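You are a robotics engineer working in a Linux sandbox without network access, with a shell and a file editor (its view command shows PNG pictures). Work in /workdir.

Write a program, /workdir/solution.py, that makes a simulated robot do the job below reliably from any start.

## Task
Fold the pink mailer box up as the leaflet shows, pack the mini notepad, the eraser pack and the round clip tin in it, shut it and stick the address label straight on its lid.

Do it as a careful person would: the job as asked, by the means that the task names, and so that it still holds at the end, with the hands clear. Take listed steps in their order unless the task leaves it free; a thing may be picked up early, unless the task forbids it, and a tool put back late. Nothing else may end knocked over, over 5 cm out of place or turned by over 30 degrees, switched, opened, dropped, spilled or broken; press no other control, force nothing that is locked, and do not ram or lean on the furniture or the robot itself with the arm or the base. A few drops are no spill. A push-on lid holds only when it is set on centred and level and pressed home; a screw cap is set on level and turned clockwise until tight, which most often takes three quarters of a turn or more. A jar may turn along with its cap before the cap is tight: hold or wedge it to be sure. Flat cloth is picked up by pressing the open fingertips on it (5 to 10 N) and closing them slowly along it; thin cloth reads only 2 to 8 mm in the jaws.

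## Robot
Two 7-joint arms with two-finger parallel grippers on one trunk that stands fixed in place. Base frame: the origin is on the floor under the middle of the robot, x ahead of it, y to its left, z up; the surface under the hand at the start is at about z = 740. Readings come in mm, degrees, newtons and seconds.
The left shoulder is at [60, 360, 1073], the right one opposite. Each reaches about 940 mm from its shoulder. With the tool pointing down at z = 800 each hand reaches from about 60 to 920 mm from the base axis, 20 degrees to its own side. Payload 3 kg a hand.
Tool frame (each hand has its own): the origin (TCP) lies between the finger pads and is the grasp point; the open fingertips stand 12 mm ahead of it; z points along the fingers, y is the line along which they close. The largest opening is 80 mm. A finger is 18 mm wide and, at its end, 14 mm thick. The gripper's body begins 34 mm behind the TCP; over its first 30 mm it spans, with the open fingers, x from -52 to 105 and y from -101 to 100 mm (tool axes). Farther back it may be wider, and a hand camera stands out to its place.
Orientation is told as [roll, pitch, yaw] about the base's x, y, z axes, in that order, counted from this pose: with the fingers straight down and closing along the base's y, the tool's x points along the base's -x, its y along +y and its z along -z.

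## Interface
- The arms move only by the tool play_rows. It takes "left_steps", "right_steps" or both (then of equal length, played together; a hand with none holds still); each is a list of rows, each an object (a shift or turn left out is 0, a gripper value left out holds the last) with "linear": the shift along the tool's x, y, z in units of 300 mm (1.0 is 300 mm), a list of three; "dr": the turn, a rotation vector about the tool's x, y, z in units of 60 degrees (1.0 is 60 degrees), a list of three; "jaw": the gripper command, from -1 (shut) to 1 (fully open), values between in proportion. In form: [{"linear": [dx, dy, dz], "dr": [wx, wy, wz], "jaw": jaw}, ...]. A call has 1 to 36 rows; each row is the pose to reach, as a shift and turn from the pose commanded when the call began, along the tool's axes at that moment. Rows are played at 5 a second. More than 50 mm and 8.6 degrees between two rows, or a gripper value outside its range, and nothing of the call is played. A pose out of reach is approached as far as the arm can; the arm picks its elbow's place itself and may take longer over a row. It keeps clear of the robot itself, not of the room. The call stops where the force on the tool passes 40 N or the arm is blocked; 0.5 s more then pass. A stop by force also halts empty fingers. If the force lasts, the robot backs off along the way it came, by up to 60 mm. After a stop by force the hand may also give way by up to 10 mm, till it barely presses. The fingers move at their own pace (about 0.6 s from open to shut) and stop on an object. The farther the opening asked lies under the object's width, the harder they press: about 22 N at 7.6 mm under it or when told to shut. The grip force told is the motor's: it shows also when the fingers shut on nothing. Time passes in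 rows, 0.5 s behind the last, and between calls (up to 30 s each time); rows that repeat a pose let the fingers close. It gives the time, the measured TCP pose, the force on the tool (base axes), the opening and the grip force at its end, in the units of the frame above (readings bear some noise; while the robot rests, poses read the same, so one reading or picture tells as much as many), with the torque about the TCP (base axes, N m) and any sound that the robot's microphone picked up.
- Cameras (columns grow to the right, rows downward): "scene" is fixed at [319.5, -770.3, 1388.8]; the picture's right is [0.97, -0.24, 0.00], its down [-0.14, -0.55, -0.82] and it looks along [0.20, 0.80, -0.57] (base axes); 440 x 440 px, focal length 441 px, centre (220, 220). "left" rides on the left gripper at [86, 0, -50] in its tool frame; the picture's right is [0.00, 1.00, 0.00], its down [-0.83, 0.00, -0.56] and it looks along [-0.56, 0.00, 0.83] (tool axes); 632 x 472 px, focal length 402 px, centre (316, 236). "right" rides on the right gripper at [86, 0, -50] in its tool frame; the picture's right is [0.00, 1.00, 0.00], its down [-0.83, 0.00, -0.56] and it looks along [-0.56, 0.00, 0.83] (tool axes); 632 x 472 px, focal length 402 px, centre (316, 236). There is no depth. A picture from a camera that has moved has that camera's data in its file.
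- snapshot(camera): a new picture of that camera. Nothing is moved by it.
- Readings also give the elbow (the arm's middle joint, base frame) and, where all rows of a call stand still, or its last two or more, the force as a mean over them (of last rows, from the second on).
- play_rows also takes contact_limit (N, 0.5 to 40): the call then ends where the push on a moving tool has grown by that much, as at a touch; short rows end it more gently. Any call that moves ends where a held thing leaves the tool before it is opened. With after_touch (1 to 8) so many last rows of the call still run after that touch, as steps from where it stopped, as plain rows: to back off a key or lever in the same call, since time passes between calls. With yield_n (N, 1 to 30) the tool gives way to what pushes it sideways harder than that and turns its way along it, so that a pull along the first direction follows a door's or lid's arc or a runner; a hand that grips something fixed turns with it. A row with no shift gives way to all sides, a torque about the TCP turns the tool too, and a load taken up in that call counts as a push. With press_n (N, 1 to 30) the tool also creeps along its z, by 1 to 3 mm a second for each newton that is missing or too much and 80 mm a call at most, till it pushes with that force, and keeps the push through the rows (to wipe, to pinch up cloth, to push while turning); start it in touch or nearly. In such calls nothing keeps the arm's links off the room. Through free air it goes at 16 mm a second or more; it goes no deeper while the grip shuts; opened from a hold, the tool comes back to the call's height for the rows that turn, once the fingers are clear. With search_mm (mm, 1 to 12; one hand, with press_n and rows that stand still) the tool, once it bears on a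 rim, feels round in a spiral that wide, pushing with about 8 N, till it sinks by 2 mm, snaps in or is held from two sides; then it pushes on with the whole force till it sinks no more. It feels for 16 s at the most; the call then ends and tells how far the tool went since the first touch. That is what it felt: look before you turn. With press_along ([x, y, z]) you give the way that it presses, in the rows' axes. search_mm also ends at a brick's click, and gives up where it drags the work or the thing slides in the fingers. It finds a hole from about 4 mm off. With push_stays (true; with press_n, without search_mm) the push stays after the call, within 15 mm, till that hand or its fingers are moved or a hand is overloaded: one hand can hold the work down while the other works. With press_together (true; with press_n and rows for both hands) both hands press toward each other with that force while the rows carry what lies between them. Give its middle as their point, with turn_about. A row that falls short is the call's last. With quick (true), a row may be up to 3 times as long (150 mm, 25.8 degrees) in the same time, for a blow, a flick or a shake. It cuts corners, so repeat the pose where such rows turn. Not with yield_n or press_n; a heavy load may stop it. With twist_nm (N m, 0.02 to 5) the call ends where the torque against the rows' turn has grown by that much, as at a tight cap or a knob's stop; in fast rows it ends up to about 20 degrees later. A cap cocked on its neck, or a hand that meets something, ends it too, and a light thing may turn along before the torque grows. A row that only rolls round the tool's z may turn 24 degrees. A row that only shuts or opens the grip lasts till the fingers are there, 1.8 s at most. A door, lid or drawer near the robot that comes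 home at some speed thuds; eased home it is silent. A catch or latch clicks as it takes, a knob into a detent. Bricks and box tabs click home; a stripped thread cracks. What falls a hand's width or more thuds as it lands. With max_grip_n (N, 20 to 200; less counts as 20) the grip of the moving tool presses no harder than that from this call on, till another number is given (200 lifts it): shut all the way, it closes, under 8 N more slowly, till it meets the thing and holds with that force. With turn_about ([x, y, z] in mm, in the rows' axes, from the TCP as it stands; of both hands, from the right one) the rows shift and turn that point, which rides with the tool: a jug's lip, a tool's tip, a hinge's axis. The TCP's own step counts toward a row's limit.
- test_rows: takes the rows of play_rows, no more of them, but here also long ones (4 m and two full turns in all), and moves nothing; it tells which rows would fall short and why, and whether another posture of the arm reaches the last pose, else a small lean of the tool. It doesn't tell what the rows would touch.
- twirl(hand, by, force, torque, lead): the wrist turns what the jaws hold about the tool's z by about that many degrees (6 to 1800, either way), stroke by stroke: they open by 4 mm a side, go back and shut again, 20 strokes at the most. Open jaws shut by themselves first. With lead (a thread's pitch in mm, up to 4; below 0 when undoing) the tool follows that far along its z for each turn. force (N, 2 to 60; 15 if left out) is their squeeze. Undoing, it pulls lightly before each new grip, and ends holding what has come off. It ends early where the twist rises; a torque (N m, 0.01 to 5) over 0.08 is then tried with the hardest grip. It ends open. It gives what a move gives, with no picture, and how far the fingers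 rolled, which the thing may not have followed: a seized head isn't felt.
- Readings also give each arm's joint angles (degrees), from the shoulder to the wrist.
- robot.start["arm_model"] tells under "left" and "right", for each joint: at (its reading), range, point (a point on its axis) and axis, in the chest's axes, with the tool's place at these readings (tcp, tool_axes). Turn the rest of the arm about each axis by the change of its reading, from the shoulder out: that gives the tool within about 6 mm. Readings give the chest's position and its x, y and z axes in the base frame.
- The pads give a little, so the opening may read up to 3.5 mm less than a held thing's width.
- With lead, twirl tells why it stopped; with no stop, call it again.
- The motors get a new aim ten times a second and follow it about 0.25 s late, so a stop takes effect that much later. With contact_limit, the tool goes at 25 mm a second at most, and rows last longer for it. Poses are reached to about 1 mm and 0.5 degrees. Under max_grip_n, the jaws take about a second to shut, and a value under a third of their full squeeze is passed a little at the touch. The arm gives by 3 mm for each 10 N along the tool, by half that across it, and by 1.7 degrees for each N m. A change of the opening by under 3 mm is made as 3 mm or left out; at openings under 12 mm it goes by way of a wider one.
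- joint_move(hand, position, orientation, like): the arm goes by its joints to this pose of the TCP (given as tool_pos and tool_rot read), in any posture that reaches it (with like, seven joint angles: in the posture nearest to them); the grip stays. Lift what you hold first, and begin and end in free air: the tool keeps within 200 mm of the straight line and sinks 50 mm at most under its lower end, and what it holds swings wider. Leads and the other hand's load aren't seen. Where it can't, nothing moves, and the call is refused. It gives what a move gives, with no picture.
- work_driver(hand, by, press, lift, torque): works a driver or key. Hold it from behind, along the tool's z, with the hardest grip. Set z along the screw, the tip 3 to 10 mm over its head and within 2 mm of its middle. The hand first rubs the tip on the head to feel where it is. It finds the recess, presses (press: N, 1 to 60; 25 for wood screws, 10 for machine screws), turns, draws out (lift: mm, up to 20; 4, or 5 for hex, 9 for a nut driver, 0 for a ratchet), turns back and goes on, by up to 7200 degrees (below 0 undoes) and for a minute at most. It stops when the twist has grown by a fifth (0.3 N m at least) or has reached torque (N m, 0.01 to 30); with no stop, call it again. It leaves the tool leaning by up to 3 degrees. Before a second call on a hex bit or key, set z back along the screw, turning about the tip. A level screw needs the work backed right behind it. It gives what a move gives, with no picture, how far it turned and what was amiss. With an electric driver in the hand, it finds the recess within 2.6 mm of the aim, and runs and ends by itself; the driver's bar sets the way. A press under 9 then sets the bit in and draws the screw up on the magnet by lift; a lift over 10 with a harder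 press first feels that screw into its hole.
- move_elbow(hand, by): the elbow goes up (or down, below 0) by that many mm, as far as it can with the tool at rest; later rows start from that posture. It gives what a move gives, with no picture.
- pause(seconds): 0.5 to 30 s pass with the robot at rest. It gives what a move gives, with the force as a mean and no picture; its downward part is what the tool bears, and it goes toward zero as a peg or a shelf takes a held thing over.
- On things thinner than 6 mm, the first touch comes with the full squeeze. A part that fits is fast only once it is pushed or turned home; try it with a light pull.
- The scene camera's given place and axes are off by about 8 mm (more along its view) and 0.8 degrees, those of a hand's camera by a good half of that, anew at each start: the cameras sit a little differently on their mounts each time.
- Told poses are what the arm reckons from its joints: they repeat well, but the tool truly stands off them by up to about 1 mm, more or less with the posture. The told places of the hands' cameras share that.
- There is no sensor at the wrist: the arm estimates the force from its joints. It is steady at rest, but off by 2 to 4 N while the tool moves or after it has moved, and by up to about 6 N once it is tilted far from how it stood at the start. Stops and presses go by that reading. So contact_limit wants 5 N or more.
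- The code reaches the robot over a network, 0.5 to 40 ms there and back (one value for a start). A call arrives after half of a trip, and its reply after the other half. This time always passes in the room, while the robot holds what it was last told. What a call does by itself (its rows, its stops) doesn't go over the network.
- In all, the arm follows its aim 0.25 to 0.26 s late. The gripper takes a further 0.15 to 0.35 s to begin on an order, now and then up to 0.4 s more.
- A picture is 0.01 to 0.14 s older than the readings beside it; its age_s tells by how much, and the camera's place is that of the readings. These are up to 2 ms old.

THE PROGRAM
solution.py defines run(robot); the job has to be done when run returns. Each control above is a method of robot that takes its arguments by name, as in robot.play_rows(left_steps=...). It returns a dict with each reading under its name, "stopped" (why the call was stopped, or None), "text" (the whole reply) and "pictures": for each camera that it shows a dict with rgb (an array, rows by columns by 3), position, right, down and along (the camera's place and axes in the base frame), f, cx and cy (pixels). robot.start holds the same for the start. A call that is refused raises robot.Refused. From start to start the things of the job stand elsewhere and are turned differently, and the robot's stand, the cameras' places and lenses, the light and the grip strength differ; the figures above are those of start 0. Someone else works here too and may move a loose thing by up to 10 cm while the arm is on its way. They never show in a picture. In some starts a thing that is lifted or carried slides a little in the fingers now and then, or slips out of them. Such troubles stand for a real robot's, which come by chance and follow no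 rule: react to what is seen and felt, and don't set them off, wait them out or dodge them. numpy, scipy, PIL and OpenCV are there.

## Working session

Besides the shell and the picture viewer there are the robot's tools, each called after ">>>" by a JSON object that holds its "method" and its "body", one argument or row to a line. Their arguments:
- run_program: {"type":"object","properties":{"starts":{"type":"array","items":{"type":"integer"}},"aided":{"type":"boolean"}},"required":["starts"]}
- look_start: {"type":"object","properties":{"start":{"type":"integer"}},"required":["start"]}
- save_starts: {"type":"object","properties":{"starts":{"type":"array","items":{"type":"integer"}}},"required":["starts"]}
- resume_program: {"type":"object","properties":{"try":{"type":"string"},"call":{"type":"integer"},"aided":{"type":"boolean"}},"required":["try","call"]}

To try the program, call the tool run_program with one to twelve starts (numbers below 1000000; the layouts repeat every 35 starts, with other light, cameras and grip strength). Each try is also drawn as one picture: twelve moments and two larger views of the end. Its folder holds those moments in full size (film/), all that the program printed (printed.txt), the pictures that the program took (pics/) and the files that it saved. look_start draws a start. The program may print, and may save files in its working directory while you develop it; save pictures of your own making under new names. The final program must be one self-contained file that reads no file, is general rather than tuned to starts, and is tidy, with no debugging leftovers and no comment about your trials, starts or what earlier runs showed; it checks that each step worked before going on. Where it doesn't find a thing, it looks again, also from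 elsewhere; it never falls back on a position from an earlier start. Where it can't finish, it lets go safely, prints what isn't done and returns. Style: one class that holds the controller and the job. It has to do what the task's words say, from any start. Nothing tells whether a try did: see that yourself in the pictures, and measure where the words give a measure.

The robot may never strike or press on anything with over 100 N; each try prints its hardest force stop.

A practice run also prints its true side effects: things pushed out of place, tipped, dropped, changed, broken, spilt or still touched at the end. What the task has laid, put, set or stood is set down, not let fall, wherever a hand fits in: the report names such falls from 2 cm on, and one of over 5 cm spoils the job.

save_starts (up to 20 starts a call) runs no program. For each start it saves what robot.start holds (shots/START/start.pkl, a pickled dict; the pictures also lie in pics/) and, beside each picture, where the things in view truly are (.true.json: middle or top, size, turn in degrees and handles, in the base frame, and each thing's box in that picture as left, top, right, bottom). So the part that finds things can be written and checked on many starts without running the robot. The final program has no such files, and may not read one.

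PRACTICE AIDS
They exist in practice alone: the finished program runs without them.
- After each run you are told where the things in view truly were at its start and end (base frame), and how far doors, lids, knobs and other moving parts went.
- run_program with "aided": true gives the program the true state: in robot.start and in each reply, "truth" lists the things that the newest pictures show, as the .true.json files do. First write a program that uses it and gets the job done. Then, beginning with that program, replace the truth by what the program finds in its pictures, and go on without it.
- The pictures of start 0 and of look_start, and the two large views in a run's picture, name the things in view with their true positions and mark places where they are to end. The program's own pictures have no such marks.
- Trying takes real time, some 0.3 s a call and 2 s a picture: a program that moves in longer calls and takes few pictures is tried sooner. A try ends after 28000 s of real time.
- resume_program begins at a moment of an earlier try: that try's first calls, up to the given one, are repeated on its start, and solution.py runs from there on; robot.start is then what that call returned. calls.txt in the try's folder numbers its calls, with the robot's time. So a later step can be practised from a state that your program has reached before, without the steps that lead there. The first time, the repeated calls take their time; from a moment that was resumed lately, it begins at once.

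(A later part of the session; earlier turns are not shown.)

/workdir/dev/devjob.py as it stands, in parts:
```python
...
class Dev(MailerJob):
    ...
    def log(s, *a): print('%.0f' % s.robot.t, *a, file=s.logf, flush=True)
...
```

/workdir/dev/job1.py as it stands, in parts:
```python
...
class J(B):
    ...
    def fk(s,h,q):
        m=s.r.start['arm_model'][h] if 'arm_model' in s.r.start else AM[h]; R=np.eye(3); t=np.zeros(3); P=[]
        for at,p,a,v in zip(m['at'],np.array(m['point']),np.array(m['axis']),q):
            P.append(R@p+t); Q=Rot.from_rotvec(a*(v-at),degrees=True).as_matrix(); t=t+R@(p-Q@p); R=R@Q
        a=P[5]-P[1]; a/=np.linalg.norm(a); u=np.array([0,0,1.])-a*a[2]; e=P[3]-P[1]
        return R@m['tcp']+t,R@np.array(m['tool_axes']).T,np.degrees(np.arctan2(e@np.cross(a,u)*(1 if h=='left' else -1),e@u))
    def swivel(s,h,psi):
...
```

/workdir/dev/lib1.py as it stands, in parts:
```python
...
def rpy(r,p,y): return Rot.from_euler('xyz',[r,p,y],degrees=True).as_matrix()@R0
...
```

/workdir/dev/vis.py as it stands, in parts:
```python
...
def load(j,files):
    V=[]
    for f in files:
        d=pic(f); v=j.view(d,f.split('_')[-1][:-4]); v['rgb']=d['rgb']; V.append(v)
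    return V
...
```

>>> {"method": "run_program", "body": {
  "starts": [0,24,32],
  "aided": true
}}

```text
start 0: the program ran to its end; ended at 84 s after 57 calls; force stops 0; side effects: none; picture: runs/076_start0/film.png
truly, at the start (base frame, mm): pink mailer box middle [461.0, -8.0, 741.0], turned -100.0 degrees; mini notepad middle [459.0, 330.0, 748.0], turned -101.0 degrees; pink mailer box inside top [464.0, -9.0, 743.0], turned -100.0 degrees; eraser pack middle [623.0, 186.0, 748.0], turned -102.0 degrees; round clip tin middle [407.0, 236.0, 748.0], turned 23.0 degrees; address label middle [624.0, -355.0, 815.0], turned -104.0 degrees; pink mailer box right lid wing middle [619.0, -146.0, 741.0], turned to 0.0 degrees (shut 90.0, open 0.0); pink mailer box right back ear middle [528.0, -137.0, 741.0], turned to 0.0 degrees (shut 90.0, open 0.0); pink mailer box lid middle [638.0, -40.0, 741.0], turned to -0.0 degrees (shut 90.0, open 0.0); pink mailer box right outer wall middle [438.0, -134.0, 741.0], turned to -0.0 degrees (shut 90.0, open 0.0); pink mailer box back wall middle [550.0, -24.0, 741.0], turned to -0.0 degrees (shut 90.0, open 0.0); pink mailer box right wall top middle [431.0, -171.0, 741.0], turned to 0.0 degrees (shut 90.0, open 0.0); label feeder middle [666.0, -365.0, 777.0], turned -104.0 degrees; pink mailer box right inner wall middle [424.0, -208.0, 741.0], turned to 0.0 degrees (shut 90.0, open 0.0); pink mailer box tuck flap middle [722.0, -56.0, 741.0], turned to -0.0 degrees (shut 90.0, open 0.0); pink mailer box right front ear middle [352.0, -105.0, 741.0], turned to -0.0 degrees (shut 90.0, open 0.0)
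truly, at the end (base frame, mm): pink mailer box middle [436.0, -67.0, 742.0], turned -95.0 degrees; pink mailer box inside top [440.0, -67.0, 743.0], turned -95.0 degrees; eraser pack middle [623.0, 186.0, 748.0], turned -102.0 degrees; round clip tin middle [612.0, 300.0, 748.0], turned 23.0 degrees; address label middle [624.0, -355.0, 815.0], turned -104.0 degrees; pink mailer box front wall middle [346.0, -59.0, 747.0], turned to 9.2 degrees (shut 90.0, open 0.0); pink mailer box right front ear middle [337.0, -174.0, 747.0], turned to 0.1 degrees (shut 90.0, open 0.0); pink mailer box right outer wall middle [425.0, -194.0, 742.0], turned to 0.0 degrees (shut 90.0, open 0.0); pink mailer box right wall top middle [422.0, -232.0, 742.0], turned to 0.1 degrees (shut 90.0, open 0.0); pink mailer box right inner wall middle [419.0, -269.0, 742.0], turned to 0.0 degrees (shut 90.0, open 0.0); pink mailer box left front ear middle [356.0, 56.0, 747.0], turned to 0.0 degrees (shut 90.0, open 0.0); pink mailer box right back ear middle [515.0, -189.0, 742.0], turned to 0.0 degrees (shut 90.0, open 0.0); pink mailer box back wall middle [527.0, -74.0, 742.0], turned to -0.1 degrees (shut 90.0, open 0.0); pink mailer box left outer wall middle [446.0, 61.0, 742.0], turned to -0.0 degrees (shut 90.0, open 0.0); pink mailer box left wall top middle [450.0, 99.0, 742.0], turned to 0.1 degrees (shut 90.0, open 0.0); pink mailer box left back ear middle [535.0, 41.0, 742.0], turned to 0.1 degrees (shut 90.0, open 0.0)
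truly, parts that move: pink mailer box right lid wing turns from 90 (shut) to 0 (open) degrees: 0 at the start, 0 to 0 on the way, 0 at the end; pink mailer box right back ear turns from 90 (shut) to 0 (open) degrees: 0 at the start, 0 to 0 on the way, 0 at the end; pink mailer box lid turns from 90 (shut) to 0 (open) degrees: -0 at the start, -0 to -0 on the way, -0 at the end; pink mailer box right outer wall turns from 90 (shut) to 0 (open) degrees: -0 at the start, -0 to 0.2 on the way, 0 at the end; pink mailer box back wall turns from 90 (shut) to 0 (open) degrees: -0 at the start, -0.1 to -0 on the way, -0.1 at the end; pink mailer box right wall top turns from 90 (shut) to 0 (open) degrees: 0 at the start, 0 to 0.1 on the way, 0.1 at the end; pink mailer box right inner wall turns from 90 (shut) to 0 (open) degrees: 0 at the start, 0 to 0 on the way, 0 at the end; pink mailer box tuck flap turns from 90 (shut) to 0 (open) degrees: -0 at the start, -0 to -0 on the way, -0 at the end
18 survey [460 -8.4 -10.2] [0.5 344 -90 -391] [626 -355 -14.0]
  ! fold_front_wall 903 right hand out of reach, approached as far as the arm can: row 14 (row 14: joint 3, 6 at its end (1 is at the shoulder); short by 3.0 mm and 5.0 degre
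  ! fold_front_wall 904 right hand out of reach, approached as far as the arm can: row 1 (row 1: joint 3, 6 at its end (1 is at the shoulder); short by 4.0 mm and 6.0 degrees
  ! fold_front_wall 906 right hand out of reach, approached as far as the arm can: row 3 (row 3: joint 6, 7 at its end (1 is at the shoulder); short by 24.0 mm and 1.0 degree
raise the front wall: a pose is out of reach
  ! back_off 1251 right hand out of reach, approached as far as the arm can: row 1 (row 1: joint 6, 7 at its end (1 is at the shoulder); short by 31.0 mm and 1.0 degree
  ! measure 1238 right hand out of reach, approached as far as the arm can: row 2 (row 2: joint 6, 7 at its end (1 is at the shoulder); short by 37.0 mm and 4.0 degree
  ! back_off 1251 right hand out of reach, approached as far as the arm can: row 1 (row 1: joint 6, 7 at its end (1 is at the shoulder); short by 36.0 mm and 0.0 degree
Not done: a pose is out of reach
end t=84 step 1

start 24: the program ran to its end; ended at 120 s after 70 calls; force stops 1, the hardest at 40 N; side effects: none; picture: runs/076_start24/film.png
truly, at the start (base frame, mm): pink mailer box middle [543.0, -48.0, 741.0], turned 40.0 degrees; mini notepad middle [353.0, 287.0, 748.0], turned -81.0 degrees; pink mailer box inside top [540.0, -45.0, 743.0], turned 40.0 degrees; eraser pack middle [637.0, 267.0, 748.0], turned -80.0 degrees; round clip tin middle [475.0, 289.0, 748.0], turned -154.0 degrees; address label middle [389.0, -393.0, 815.0], turned -50.0 degrees; pink mailer box left front ear middle [513.0, -191.0, 741.0], turned to -0.0 degrees (shut 90.0, open 0.0); pink mailer box left outer wall middle [445.0, -131.0, 741.0], turned to -0.0 degrees (shut 90.0, open 0.0); pink mailer box left wall top middle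 [417.0, -156.0, 741.0], turned to 0.0 degrees (shut 90.0, open 0.0); pink mailer box front wall middle [602.0, -117.0, 741.0], turned to 0.0 degrees (shut 90.0, open 0.0); pink mailer box left inner wall middle [388.0, -180.0, 741.0], turned to 0.0 degrees (shut 90.0, open 0.0); pink mailer box left back ear middle [397.0, -55.0, 741.0], turned to 0.0 degrees (shut 90.0, open 0.0); label feeder middle [422.0, -365.0, 777.0], turned -50.0 degrees; pink mailer box back wall middle [484.0, 21.0, 741.0], turned to -0.0 degrees (shut 90.0, open 0.0); pink mailer box right lid wing middle [508.0, 159.0, 741.0], turned to 0.0 degrees (shut 90.0, open 0.0); pink mailer box tuck flap middle [371.0, 155.0, 741.0], turned to -0.0 degrees (shut 90.0, open 0.0)
truly, at the end (base frame, mm): pink mailer box middle [391.0, -7.0, 742.0], turned -90.0 degrees; mini notepad middle [353.0, 287.0, 748.0], turned -81.0 degrees; pink mailer box inside top [395.0, -7.0, 743.0], turned -90.0 degrees; eraser pack middle [637.0, 267.0, 748.0], turned -80.0 degrees; round clip tin middle [475.0, 289.0, 748.0], turned -154.0 degrees; address label middle [389.0, -393.0, 815.0], turned -50.0 degrees; pink mailer box right front ear middle [302.0, -122.0, 742.0], turned to 0.5 degrees (shut 90.0, open 0.0); pink mailer box left inner wall middle [389.0, 197.0, 742.0], turned to -0.0 degrees (shut 90.0, open 0.0); pink mailer box left wall top middle [389.0, 159.0, 742.0], turned to 0.1 degrees (shut 90.0, open 0.0); pink mailer box left outer wall middle [390.0, 121.0, 742.0], turned to 0.0 degrees (shut 90.0, open 0.0); pink mailer box right outer wall middle [392.0, -135.0, 742.0], turned to 0.0 degrees (shut 90.0, open 0.0); pink mailer box right wall top middle [392.0, -172.0, 742.0], turned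 to 0.1 degrees (shut 90.0, open 0.0); pink mailer box left front ear middle [300.0, 108.0, 742.0], turned to 0.0 degrees (shut 90.0, open 0.0); pink mailer box front wall middle [300.0, -7.0, 741.0], turned to -0.0 degrees (shut 90.0, open 0.0); pink mailer box right inner wall middle [392.0, -210.0, 742.0], turned to 0.0 degrees (shut 90.0, open 0.0); pink mailer box left back ear middle [479.0, 109.0, 742.0], turned to 0.2 degrees (shut 90.0, open 0.0)
truly, parts that move: pink mailer box left front ear turns from 90 (shut) to 0 (open) degrees: -0 at the start, -0 to -0 on the way, 0 at the end; pink mailer box left outer wall turns from 90 (shut) to 0 (open) degrees: -0 at the start, -0 to -0 on the way, 0 at the end; pink mailer box left wall top turns from 90 (shut) to 0 (open) degrees: 0 at the start, 0 to 0.1 on the way, 0.1 at the end; pink mailer box front wall turns from 90 (shut) to 0 (open) degrees: 0 at the start, 0 to 0 on the way, -0 at the end; pink mailer box left inner wall turns from 90 (shut) to 0 (open) degrees: 0 at the start, 0 to 0 on the way, -0 at the end; pink mailer box left back ear turns from 90 (shut) to 0 (open) degrees: 0 at the start, 0 to 0.2 on the way, 0.2 at the end; pink mailer box back wall turns from 90 (shut) to 0 (open) degrees: -0 at the start, -0 to -0 on the way, -0 at the end; pink mailer box right lid wing turns from 90 (shut) to 0 (open) degrees: 0 at the start, 0 to 0 on the way, 0 at the end
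18 survey [542 -48 130] [0 293 -90 -403] [389 -392 40]
  ! slide_blank 772 row 5 (right hand): the force on the tool passed its limit at 40 N (the readings are from after the stop)
raise the front wall: stopped in row 5 (right hand): the force on the tool passed its limit at 40 N (the readings are from after the stop); the commanded pose is now the measured one
  ! fold_front_wall 898 right hand out of reach, approached as far as the arm can: row 4 (row 4: joint 1, 2 at its end (1 is at the shoulder); short by 4.0 mm and 1.0 degrees
  ! fold_front_wall 899 right hand out of reach, approached as far as the arm can: row 1 (row 1: joint 1, 2 at its end (1 is at the shoulder); short by 8.0 mm and 1.0 degrees
  ! fold_front_wall 900 right hand out of reach, approached as far as the arm can: row 4 (row 4: joint 1, 2 at its end (1 is at the shoulder); short by 4.0 mm and 1.0 degrees
Not done: row 1 steps farther than a row can; nothing moved
end t=120 step 1

start 32: the program ran to its end; ended at 488 s after 250 calls; force stops 3, the hardest at 40 N; side effects: none; picture: runs/076_start32/film.png
truly, at the start (base frame, mm): pink mailer box middle [571.0, -13.0, 741.0], turned -105.0 degrees; mini notepad middle [865.0, 240.0, 748.0], turned 6.0 degrees; pink mailer box inside top [574.0, -14.0, 743.0], turned -105.0 degrees; eraser pack middle [724.0, 326.0, 748.0], turned 47.0 degrees; round clip tin middle [551.0, 314.0, 748.0], turned -68.0 degrees; address label middle [534.0, -371.0, 815.0], turned -57.0 degrees; pink mailer box right back ear middle [626.0, -148.0, 741.0], turned to 0.0 degrees (shut 90.0, open 0.0); pink mailer box left front ear middle [515.0, 122.0, 741.0], turned to -0.0 degrees (shut 90.0, open 0.0); pink mailer box right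 lid wing middle [716.0, -165.0, 741.0], turned to 0.0 degrees (shut 90.0, open 0.0); pink mailer box left inner wall middle [625.0, 183.0, 741.0], turned to 0.0 degrees (shut 90.0, open 0.0); pink mailer box right outer wall middle [537.0, -136.0, 741.0], turned to -0.0 degrees (shut 90.0, open 0.0); pink mailer box left wall top middle [615.0, 147.0, 741.0], turned to 0.0 degrees (shut 90.0, open 0.0); pink mailer box back wall middle [658.0, -37.0, 741.0], turned to -0.0 degrees (shut 90.0, open 0.0); pink mailer box right wall top middle [526.0, -173.0, 741.0], turned to 0.0 degrees (shut 90.0, open 0.0); pink mailer box lid middle [745.0, -61.0, 741.0], turned to -0.0 degrees (shut 90.0, open 0.0); pink mailer box left outer wall middle [605.0, 111.0, 741.0], turned to -0.0 degrees (shut 90.0, open 0.0)
truly, at the end (base frame, mm): pink mailer box middle [567.0, 20.0, 741.0], turned -104.0 degrees; mini notepad middle [865.0, 240.0, 748.0], turned 6.0 degrees; pink mailer box inside top [570.0, 19.0, 743.0], turned -104.0 degrees; eraser pack middle [724.0, 326.0, 748.0], turned 47.0 degrees; round clip tin middle [551.0, 314.0, 748.0], turned -68.0 degrees; address label middle [523.0, -382.0, 815.0], turned -39.0 degrees; pink mailer box right lid wing middle [599.0, -99.0, 865.0], turned to 0.1 degrees (shut 90.0, open 0.0); pink mailer box left lid wing middle [652.0, 109.0, 865.0], turned to 0.2 degrees (shut 90.0, open 0.0); pink mailer box tuck flap middle [624.0, 5.0, 951.0], turned to 1.0 degrees (shut 90.0, open 0.0); pink mailer box lid middle [625.0, 5.0, 865.0], turned to 4.1 degrees (shut 90.0, open 0.0); pink mailer box left front ear middle [531.0, 147.0, 774.0], turned to -18.1 degrees (shut 90.0, open 0.0); pink mailer box right front ear middle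 [513.0, -58.0, 775.0], turned to 92.1 degrees (shut 90.0, open 0.0); pink mailer box right back ear middle [576.0, -77.0, 776.0], turned to 86.2 degrees (shut 90.0, open 0.0); pink mailer box left back ear middle [659.0, 114.0, 774.0], turned to -16.7 degrees (shut 90.0, open 0.0); pink mailer box right inner wall middle [516.0, -176.0, 742.0], turned to -0.0 degrees (shut 90.0, open 0.0); pink mailer box right wall top middle [526.0, -140.0, 742.0], turned to 0.0 degrees (shut 90.0, open 0.0)
truly, parts that move: pink mailer box right back ear turns from 90 (shut) to 0 (open) degrees: 0 at the start, -41.6 to 150.5 on the way, 86.2 at the end; pink mailer box left front ear turns from 90 (shut) to 0 (open) degrees: -0 at the start, -44 to -0 on the way, -18.1 at the end; pink mailer box right lid wing turns from 90 (shut) to 0 (open) degrees: 0 at the start, 0 to 0.1 on the way, 0.1 at the end; pink mailer box left inner wall turns from 90 (shut) to 0 (open) degrees: 0 at the start, -0.2 to 0.6 on the way, 0.4 at the end; pink mailer box right outer wall turns from 90 (shut) to 0 (open) degrees: -0 at the start, -0 to 0.1 on the way, -0 at the end; pink mailer box left wall top turns from 90 (shut) to 0 (open) degrees: 0 at the start, -0.5 to 0.6 on the way, 0.6 at the end; pink mailer box back wall turns from 90 (shut) to 0 (open) degrees: -0 at the start, -0 to 152.4 on the way, 86.2 at the end; pink mailer box right wall top turns from 90 (shut) to 0 (open) degrees: 0 at the start, 0 to 0 on the way, 0 at the end
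18 survey [571 -12.5 -15.3] [0 443 -90 -403] [535 -371 33]
  ! raise_lid 933 left hand out of reach, approached as far as the arm can: row 10 (row 10: the arm would meet the other arm; short by 11.0 mm and 3.0 degrees)
raise the lid: a pose is out of reach
  ! back_off 1251 left hand out of reach, approached as far as the arm can: row 2 (row 2: the arm would meet the other arm; short by 20.0 mm and 0.0 degrees)
  ! raise_lid 933 left hand out of reach, approached as far as the arm can: row 10 (row 10: the arm would meet the other arm; short by 8.0 mm and 2.0 degrees)
  ! raise_lid 937 the right forearm leant on something, up to 7 N
  ! let_go 308 left hand out of reach, approached as far as the arm can: row 4 (row 4: the arm would meet the other arm; short by 19.0 mm and 0.0 degrees)
raise the lid: a pose is out of reach
  ! back_off 1251 left hand out of reach, approached as far as the arm can: row 1 (row 1: the arm would meet the other arm; short by 34.0 mm and 0.0 degrees)
  step 3 raise the lid tries 3
  ! touch_table 922 row 5 (right hand): the force on the tool passed its limit at 40 N (the readings are from after the stop)
fold the right wall: stopped in row 5 (right hand): the force on the tool passed its limit at 40 N (the readings are from after the stop); the commanded pose is now the measured one
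  ! touch_table 922 row 5 (right hand): the force on the tool passed its limit at 40 N (the readings are from after the stop)
fold the right wall: stopped in row 5 (right hand): the force on the tool passed its limit at 40 N (the readings are from after the stop); the commanded pose is now the measured one
  ! touch_table 922 row 5 (right hand): the force on the tool passed its limit at 40 N (the readings are from after the stop)
fold the right wall: stopped in row 5 (right hand): the force on the tool passed its limit at 40 N (the readings are from after the stop); the commanded pose is now the measured one
  step 8 fold the right wall tries 3
Not done: fold the right wall
end t=488 step 8
```

```bash
cd /workdir && cat > dev/l.sh <<'E'
#!/bin/bash
# l.sh run_start from_pattern nlines [width] [skip]
grep -A "$3" -m1 -e "$2" /workdir/runs/$1/log.txt | tail -n +${5:-1} | sed -E 's/right hand|left hand//; s/out of reach, approached as far as the arm can//; s/ -?0\.0?\b/ 0/g; s/-0\b/0/g; s/([0-9])\.0\b/\1/g; s/fold_//' | cut -c1-${4:-150}
E
chmod +x dev/l.sh; dev/l.sh 076_start0 "slide_blank" 22 135; echo; dev/l.sh 076_start24 "slide_blank" 30 135 | grep -v -E "route|fit" | head -24
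```

```text
47 #29 slide_blank:768 l[72 162 139 04 0 0] F[-2 0 -2] w0 s-4 r[-72 162 140 0 0 0] F[-1 0 -1] w0 s3 box[461 -8 -10]
47 fit box[461 -8 -10]
49 #32 slide_blank:771 l[72 162 12.5 0 0 0] F[-1 2 -2] w0 s-5 r[-72 161 11.8 0 0 0] F[-2 1 -1] w0 s-1 box[461 -8 -10]
50 #33 slide_blank:772 l[67 158 2.3 0 0 0] F[0 2 -3] w0 s-5 r[-67 156 1.4 0 0 0] F[0 2 1] w0 s-1 box[461 -8 -10]
54 #34 slide:734 l[44 99 2.3 4.6 03 0] F[1 1 0] w0 s-4 r[-64 225 1 -4.8 0 03] F[0 2 0] w0 s1 box[440 -67 -5]
55 #35 slide_blank:775 l[71 161 12.2 0 03 0] F[1 1 -1] w0 s-4 r[-71 160 11.4 0 0 03] F[-1 0 1] w0 s0 box[440 -67 -5]
56 #36 slide_blank:776 l[71 161 140 03 03 0] F[0 0 -2] w0 s-3 r[-71 160 139 0 0 04] F[-3 2 -1] w0 s7 box[440 -67 -5]
59 #37 measure:1238 l[-26 185 276 -60 -5.3 9.1] F[0 2 -2] w80 s4 r[-25 184 275 -60 -4.9 8.8] F[-2 2 -1] w80 s-1 box[440 -67 -5]
59 fit box[440 -67 -5]
63 #40 front_wall:898 r[-121 29 27 -90 -30 0] F[-2 2 0] w76 s24 box[440 -67 -5]
64 #41 front_wall:899 r[-95 30 -12.6 -90 -30 0] F[0 2 0] w76 s24 box[440 -67 -5]
66 #42 front_wall:900 r[-87 30 -7.5 -90 -30 0] F[0 2 -2] w56 s24 box[440 -67 -5]
67 #43 front_wall:901 r[-87 30 -12 -90 -31 0] F[-2 0 14] w57 s26 box[440 -67 -5]
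69 #44 front_wall:902 r[-86 29 -11.4 -90 -31 0] F[0 0 16] w55 s26 box[440 -67 -5]
74 #45 front_wall:903 r[-88 30 7.9 -90 6.3 0] F[-3 1 12] w54 s11 f=27 box[440 -66 -5]  : row 14 (row 14: joint 3, 6 at its end (1 is at
74 #46 front_wall:904 r[-88 30 7.9 -90 6.3 0] F[-2 1 11] w54 s11 f=27 box[440 -66 -5]  : row 1 (row 1: joint 3, 6 at its end (1 is at t
76 #47 front_wall:905 r[-94 31 6.8 -90 1 0] F[-2 1 -1] w80 s13 f=9 box[436 -67 -5]
77 #48 front_wall:906 r[-93 33 83 -90 06 08] F[-1 2 1] w80 s9 f=9 box[436 -67 -5]  : row 3 (row 3: joint 6, 7 at its end (1 is at the s
78 #50 back_off:1250 l[-24 183 276 -60 -5.3 9.1] F[-2 0 -2] w80 s4 f=9 box[436 -67 -5]
79 #51 back_off:1250 r[-93 32 83 -90 05 08] F[-1 2 1] w80 s9 f=9 box[436 -67 -5]
80 #52 back_off:1251 r[-94 33 91 -90 0 1.2] F[-3 1 -1] w80 s9 f=9 box[436 -67 -5]  : row 1 (row 1: joint 6, 7 at its end (1 is at the s
81 #53 measure:1238 l[-25 185 275 -60 -4.7 8.9] F[-1 1 -1] w80 s4 r[-85 56 116 -86 09 2.5] F[-2 2 0] w80 s8 f=9 box[436 -67 -5]  : row 
81 == end 1 box[436 -67 -5]

31 #16 slide_blank:768 l[77 -157 140 -90 0 0] F[-3 0 1] w0 s-1 r[-72 -162 141 180 0 0] F[1 1 0] w0 s0 box[543 -48 130]
33 #19 slide_blank:771 l[76 -157 12.4 -90 0 0] F[-2 0 2] w0 s-2 r[-72 -162 12.3 180 0 0] F[0 2 -1] w0 s1 box[543 -48 130]
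34 #20 slide_blank:772 l[72 -152 1.7 -90 0 0] F[-2 0 1] w0 s-2 r[-68 -158 1.5 180 0 0] F[0 0 -2] w0 s1 box[543 -48 130]
39 #21 slide:734 l[-25 -126 2 -125 0 0] F[-2 0 0] w0 s-7 r[36 -207 1.5 215 0 0] F[0 1 -2] w0 s1 box[512 -71 96]
40 #22 slide_blank:775 l[76 -155 11.6 -90 0 0] F[-2 0 0] w0 s-7 r[-71 -161 11.6 180 0 0] F[0 1 -3] w0 s2 box[512 -71 96]
43 #23 slide_blank:776 l[77 -155 140 -90 0 0] F[0 0 0] w0 s-7 r[-71 -161 140 180 0 0] F[0 0 -3] w0 s53 box[512 -71 96]
49 #24 measure:1238 l[246 7.4 275 -156 9.6 4.2] F[-2 1 1] w80 s5 r[-122 -42 275 35 -8.6 -5.7] F[-1 2 -3] w80 s26 box[512 -71 96]
56 #27 slide_blank:768 l[77 156 141 -90 0 0] F[-1 0 0] w0 s-4 r[-77 156 140 90 04 0] F[0 1 -2] w0 s37 box[512 -71 96]
58 #30 slide_blank:771 l[77 157 11.7 -90 0 0] F[-1 1 1] w0 s-12 r[-77 157 12.9 90 0 0] F[-1 0 -2] w0 s38 box[512 -71 96]
60 #31 slide_blank:772 l[72 152 07 -90 0 0] F[-1 -1 1] w0 s-12 r[-71 153 2.2 90 0 0] F[0 1 -2] w0 s37 box[512 -71 96]
69 #33 slide:734 l[196 3.4 1 -180 03 0] F[-2 0 0] w0 s-22 r[-107 -148 1.8 180 03 0] F[1 -1 -3] w0 s30 box[434 -34 6]
70 #34 slide_blank:775 l[76 155 11 -90 0 03] F[-1 1 1] w0 s-22 r[-76 155 11.6 90 03 03] F[0 0 -3] w0 s29 box[434 -34 6]
72 #35 slide_blank:776 l[77 155 139 -90 0 03] F[-1 0 0] w0 s-17 r[-75 156 140 90 0 0] F[0 0 -2] w0 s33 box[434 -34 6]
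77 #36 measure:1238 l[-25 186 276 -60 -5.1 9.3] F[-2 1 0] w80 s-30 r[-26 185 275 -60 -5 8.8] F[0 1 -3] w80 s37 box[434 -34 6]
82 #39 slide_blank:768 l[72 162 139 0 0 0] F[-1 0 2] w0 s9 r[-72 162 141 0 0 03] F[1 1 -2] w0 s47 box[434 -34 6]
83 #42 slide_blank:771 l[72 162 12.4 0 0 0] F[-2 1 2] w0 s18 r[-73 162 11.8 0 0 0] F[0 2 -2] w0 s44 box[434 -34 6]
85 #43 slide_blank:772 l[72 161 1.9 0 0 0] F[-1 0 0] w0 s21 r[-72 162 2.1 0 0 0] F[0 0 -1] w10 s44 box[434 -34 6] row 5 (): the force o
86 #45 back_off:1250 l[72 161 1.9 0 0 0] F[-1 0 0] w20 s21 box[434 -39 6]
89 #46 back_off:1251 l[72 162 276 0 04 0] F[-2 -1 1] w20 s-18 box[434 -39 6]
90 #47 back_off:1250 r[-72 162 2.2 0 0 0] F[0 0 -1] w20 s44 box[436 -30 4]
92 #48 back_off:1251 r[-72 163 275 0 0 0] F[0 1 -3] w20 s53 box[436 -30 4]
95 #49 measure:1238 l[-25 185 274 -60 -4.8 9.3] F[-2 2 0] w80 s-43 r[-24 184 275 -60 -4.9 9.1] F[-1 1 -3] w80 s38 box[436 -30 4]
```

```bash
cd /workdir && dev/l.sh 076_start32 "step 3" 200 125 | grep -E "route|fit|slide|==|touch|raise_lid:93[23]|set_sw" | head -44 | cut -c1-175
```

```text
81 == step 3 raise the lid
81 route b[483 -13 -10]6 r[553 11 -15]8 l[553 11 -15]1 c[553 11 -15]1
85 #51 slide_box:788 l[-93 34 105 -90 -20 03] F[0 -2 2] w44 s-9 f=69 box[533 -1 0]
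86 #52 slide_box:789 l[-71 34 45 -90 -20 03] F[0 -3 3] w44 s-12 f=69 box[533 -1 0]
88 #53 slide_box:790 l[-71 34 45 -90 -20 03] F[0 -3 3] w3 s-12 f=69 box[535 -1 0]
92 #54 slide:734 l[-114 34 46 -100 -20 3.9] F[2 -4 2] w3 s-11 f=69 box[485 -14 -10]
94 #55 slide_box:793 l[-71 34 46 -90 -20 03] F[3 -4 1] w44 s-11 f=69 box[484 -13 -10]
96 #56 slide_box:794 l[-109 129 190 -90 -20 05] F[2 -3 0] w44 s5 f=69 box[484 -13 -10]
98 fit box[484 -13 -10]
101 #60 raise_lid:933 l[-18 52 185 -9.1 3.6 1.2] F[0 -2 0] w66 s-1 r[283 26 179 -8 0 1] F[-1 1 -1] w48 s45 f=69 box[484 -13 -
109 fit box[484 -13 -10]
109 route b[484 -13 -10]1 r[554 11 -15]8 l[554 11 -15]1 c[554 11 -15]1
113 #69 raise_lid:933 l[-16.7 50 184 -7.7 3.7 1.2] F[0 -1 0] w66 s3 r[284 26 180 -8.1 04 08] F[-1 0 0] w48 s44 f=69 box[484 -
120 #73 touch_table:922 r[315 10 8.7 -3.1 0 0] F[0 0 0] w48 s49 f=69 box[485 -14 -10]
122 #74 touch_table:923 r[315 10 06 -3.2 0 0] F[-2 0 2] w48 s49 f=69 box[485 -14 -10] row 9 (): the force on the tool changed
155 fit f=69 box[490 -15 -10]t24
155 route b[490 -15 -10]1 r[550 9 -15]7 l[550 9 -15]1 c[550 9 -15]1
160 #94 raise_lid:933 l[-15.8 29 170 0 5.3 0] F[1 -1 -1] w66 s3 r[315 10.6 171 -3.2 0 0] F[-2 0 1] w48 s-31 f=69 b=23 l=2 box
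168 #98 touch_table:922 r[315 9.7 7.1 -3.2 0 0] F[0 0 2] w48 s-29 f=69 b=20 l=2 box[486 -15 -10]
171 #99 touch_table:923 r[315 9.4 05 -3.2 0 0] F[-1 -2 0] w48 s-29 f=69 b=18 l=2 box[486 -15 -10] row 9 (): the force on the 
200 fit f=69 box[492 -17 -11]t29
200 == end 3 f=69 box[492 -17 -11]t29
200 == step 4 fold the back wall
238 fit f=66 b=86 l=4 lbe=-17 box[486 -15 -12]
238 == end 4 f=66 b=86 l=4 lbe=-17 box[486 -15 -12]
238 == step 5 crease the front wall
261 fit l=4 lbe=-17 lfe=-18 rbe=-17 rfe=-18 box[488 -16 -11]
261 == end 5 l=4 lbe=-17 lfe=-18 rbe=-17 rfe=-18 box[488 -16 -11]
261 == step 6 fold the right front ear
261 route r[558 20 -16]8 l[558 20 -16]1 c[558 20 -16]1
264 #138 slide_box:788 r[-56 34 112 -90 0 0] F[-1 -2 0] w44 s-2 f=88 b=86 l=4 lfe=-18 rbe=-17 rfe=-18 box[488 -16 -11]
265 #139 slide_box:789 r[-56 34 48 -90 0 0] F[1 -1 -1] w44 s-3 f=88 b=86 l=4 lfe=-18 rbe=-17 rfe=-18 box[488 -16 -11]
268 #140 slide_box:790 r[-55 35 48 -90 0 0] F[1 -1 -1] w3 s-3 f=90 b=84 l=4 lfe=-18 rbe=-17 rfe=-18 box[489 -15 -11]
272 #141 slide:734 r[2.9 -18.9 48 -85 0 0] F[0 0 1] w3 s-4 f=90 b=80 l=4 lfe=-18 rbe=-17 rfe=-18 box[559 20 -16]
274 #142 slide_box:793 r[-56 35 48 -90 0 0] F[0 0 1] w44 s-4 f=88 b=80 l=4 lfe=-18 rbe=-17 rfe=-18 box[559 20 -16]
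276 #143 slide_box:794 r[-110 130 190 -90 0 03] F[1 -2 2] w44 s1 f=88 l=4 rbe=-17 rfe=-18 box[559 20 -16]
278 fit l=4 lbe=-17 lfe=-18 rbe=-17 rfe=-18 box[559 20 -16]
281 #147 set_swivel:328 l[-36 386 230 15.9 03 0] F[1 -4 -1] w80 s8 f=88 l=4 rbe=-17 rfe=-18 box[559 20 -16]
289 #150 set_swivel:348 l[-24 185 275 -60 -5.1 8.9] F[2 -3 -1] w80 s-37 l=4 lbe=-17 lfe=-18 rbe=-17 rfe=-18 box[559 20 -16]
292 #151 set_swivel:328 r[183 385 229 -16.2 03 0] F[-1 1 1] w80 s1 l=4 lbe=-17 lfe=-18 box[559 20 -16]
299 #155 set_swivel:348 r[-26 186 275 -60 -5.2 8.8] F[0 2 1] w80 s61 l=4 lbe=-17 lfe=-18 rbe=-17 rfe=-18 box[559 20 -16]
328 fit f=73 b=80 l=4 lbe=-17 lfe=-18 rfe=92 box[566 21 -14]
328 == end 6 f=73 b=80 l=4 lbe=-17 lfe=-18 rfe=92 box[566 21 -14]
328 == step 7 fold the right back ear
```

```bash
cd /workdir && cat > dev/t6.py <<'E'
import pickle,sys,glob,numpy as np,arm
from lib1 import *
np.set_printoptions(precision=0)
def track(h,q,a,b,gain,rest):
    p0,Ra=a; p1,Rb=b; rv=Rot.from_matrix(Rb@Ra.T).as_rotvec()
    for k in np.linspace(0,1,25)[1:]:
        q=arm.ik(h,p0+(p1-p0)*k,Rot.from_rotvec(rv*k).as_matrix()@Ra,q,rest,it=3,gain=gain)[0]
    return q
L=pickle.load(open('/workdir/runs/075_start0/log.pkl','rb')); L=[pickle.load(open('/workdir/shots/0/start.pkl','rb'))]+L
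for run in ('069_start0',): L+=[None]+pickle.load(open(f'/workdir/runs/{run}/log.pkl','rb'))
n=0
for a,b in zip(L,L[1:]):
    if not a or not b: continue
    for h in('left','right'):
        P=[(np.array(r[h+'_tool_pos']),rpy(*r[h+'_tool_rot'])) for r in(a,b)]; qa,qb=[np.array(r[h+'_joint angles']) for r in(a,b)]
        if np.linalg.norm(P[0][0]-P[1][0])<70 or n>24: continue
        q=track(h,qa,*P,0,None); sw=lambda q:arm.swivel(h,arm.fk(h,q)[2]); n+=1
        print(h[0],'psi %3.0f>%3.0f model %3.0f'%(sw(qa),sw(qb),sw(q)),qb.round().astype(int),q.round().astype(int))
E
python dev/t6.py
```

```text
l psi   0>  1 model   1 [  7  -8   5 121   5  89  11] [  7  -8   5 121   5  89  11]
r psi  -1>  0 model   0 [ 10  -8   2 121   5  89  11] [ 10  -8   2 121   5  89  11]
l psi   1> -1 model  -1 [ 10   6   7 120  -1  54 -73] [  9   6   7 120  -1  54 -73]
r psi   0> -0 model  -0 [ 13   6   4 120   0  54 -73] [ 13   6   4 120  -1  54 -73]
r psi -29>-44 model -42 [ 91 -43 -88 131 -50  63  33] [ 90 -41 -88 131 -48  62  32]
r psi -44>-46 model -47 [ 79 -45 -70 134 -44  71  34] [ 79 -45 -70 134 -45  71  34]
r psi -46>  0 model -45 [ -1  13  -2 122   1  45  -4] [ 107  -45 -102  118  -52   62   30]
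l psi  59> 54 model  54 [-96 -52  86 130  57  70 -42] [-96 -52  86 130  57  70 -42]
l psi  54> 57 model  57 [-84 -54  71 133  52  78 -39] [-84 -54  71 133  51  78 -39]
l psi  57>  0 model  54 [ -2  13  -2 122   0  45  -3] [-112  -54   98  117   59   69  -40]
l psi   0> -2 model  -1 [  6  22   4 116  -2  42   1] [  6  22   4 116  -2  42   0]
l psi  -2> -1 model  -1 [  1  18   2 128  -1  35  -3] [  1  18   2 128  -1  35  -3]
l psi  -1> -1 model  -1 [  1  28   2 127  -2  26  -3] [  1  28   1 127  -2  26  -3]
l psi  -1> -1 model  -1 [  1  18   2 128  -1  34  -3] [  1  18   2 128  -1  34  -3]
l psi  -1> -4 model  -3 [ 27  16  14 136  -9  28  37] [ 28  16  13 136  -8  28  36]
l psi  -5> -3 model  -4 [ 26  14  14 137  -7  30  36] [ 26  14  15 137  -7  30  36]
l psi  -3> -1 model  -2 [  7  22   3 117  -2  41   0] [  5  22   6 117  -3  41   1]
l psi  -1>  5 model   6 [ 33  24 -13 118  -4  40 102] [ 33  24 -14 118  -3  39 102]
l psi   5>  7 model   7 [ 32  33 -12 117  -2  32 102] [ 32  33 -12 117  -2  32 102]
l psi   7>  6 model   6 [ 34  24 -14 118  -3  40 101] [ 33  24 -14 118  -3  40 101]
l psi   6> -3 model  -2 [ 38  19   9 133 -20  23  54] [ 40  19   7 133 -18  23  52]
l psi  -3> -3 model  -3 [ 37  17  10 133 -18  24  52] [ 37  17  10 133 -19  24  52]
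l psi  -3> -0 model  -2 [  9  22   1 117   0  41   0] [  5  22   5 117  -3  41   1]
l psi  -0>  1 model   1 [  7  31  -1 106   1  44   4] [  7  31  -1 106   1  44   4]
l psi   1>  1 model   1 [  7  39  -1 105   1  36   4] [  7  39  -1 105   1  36   4]
```

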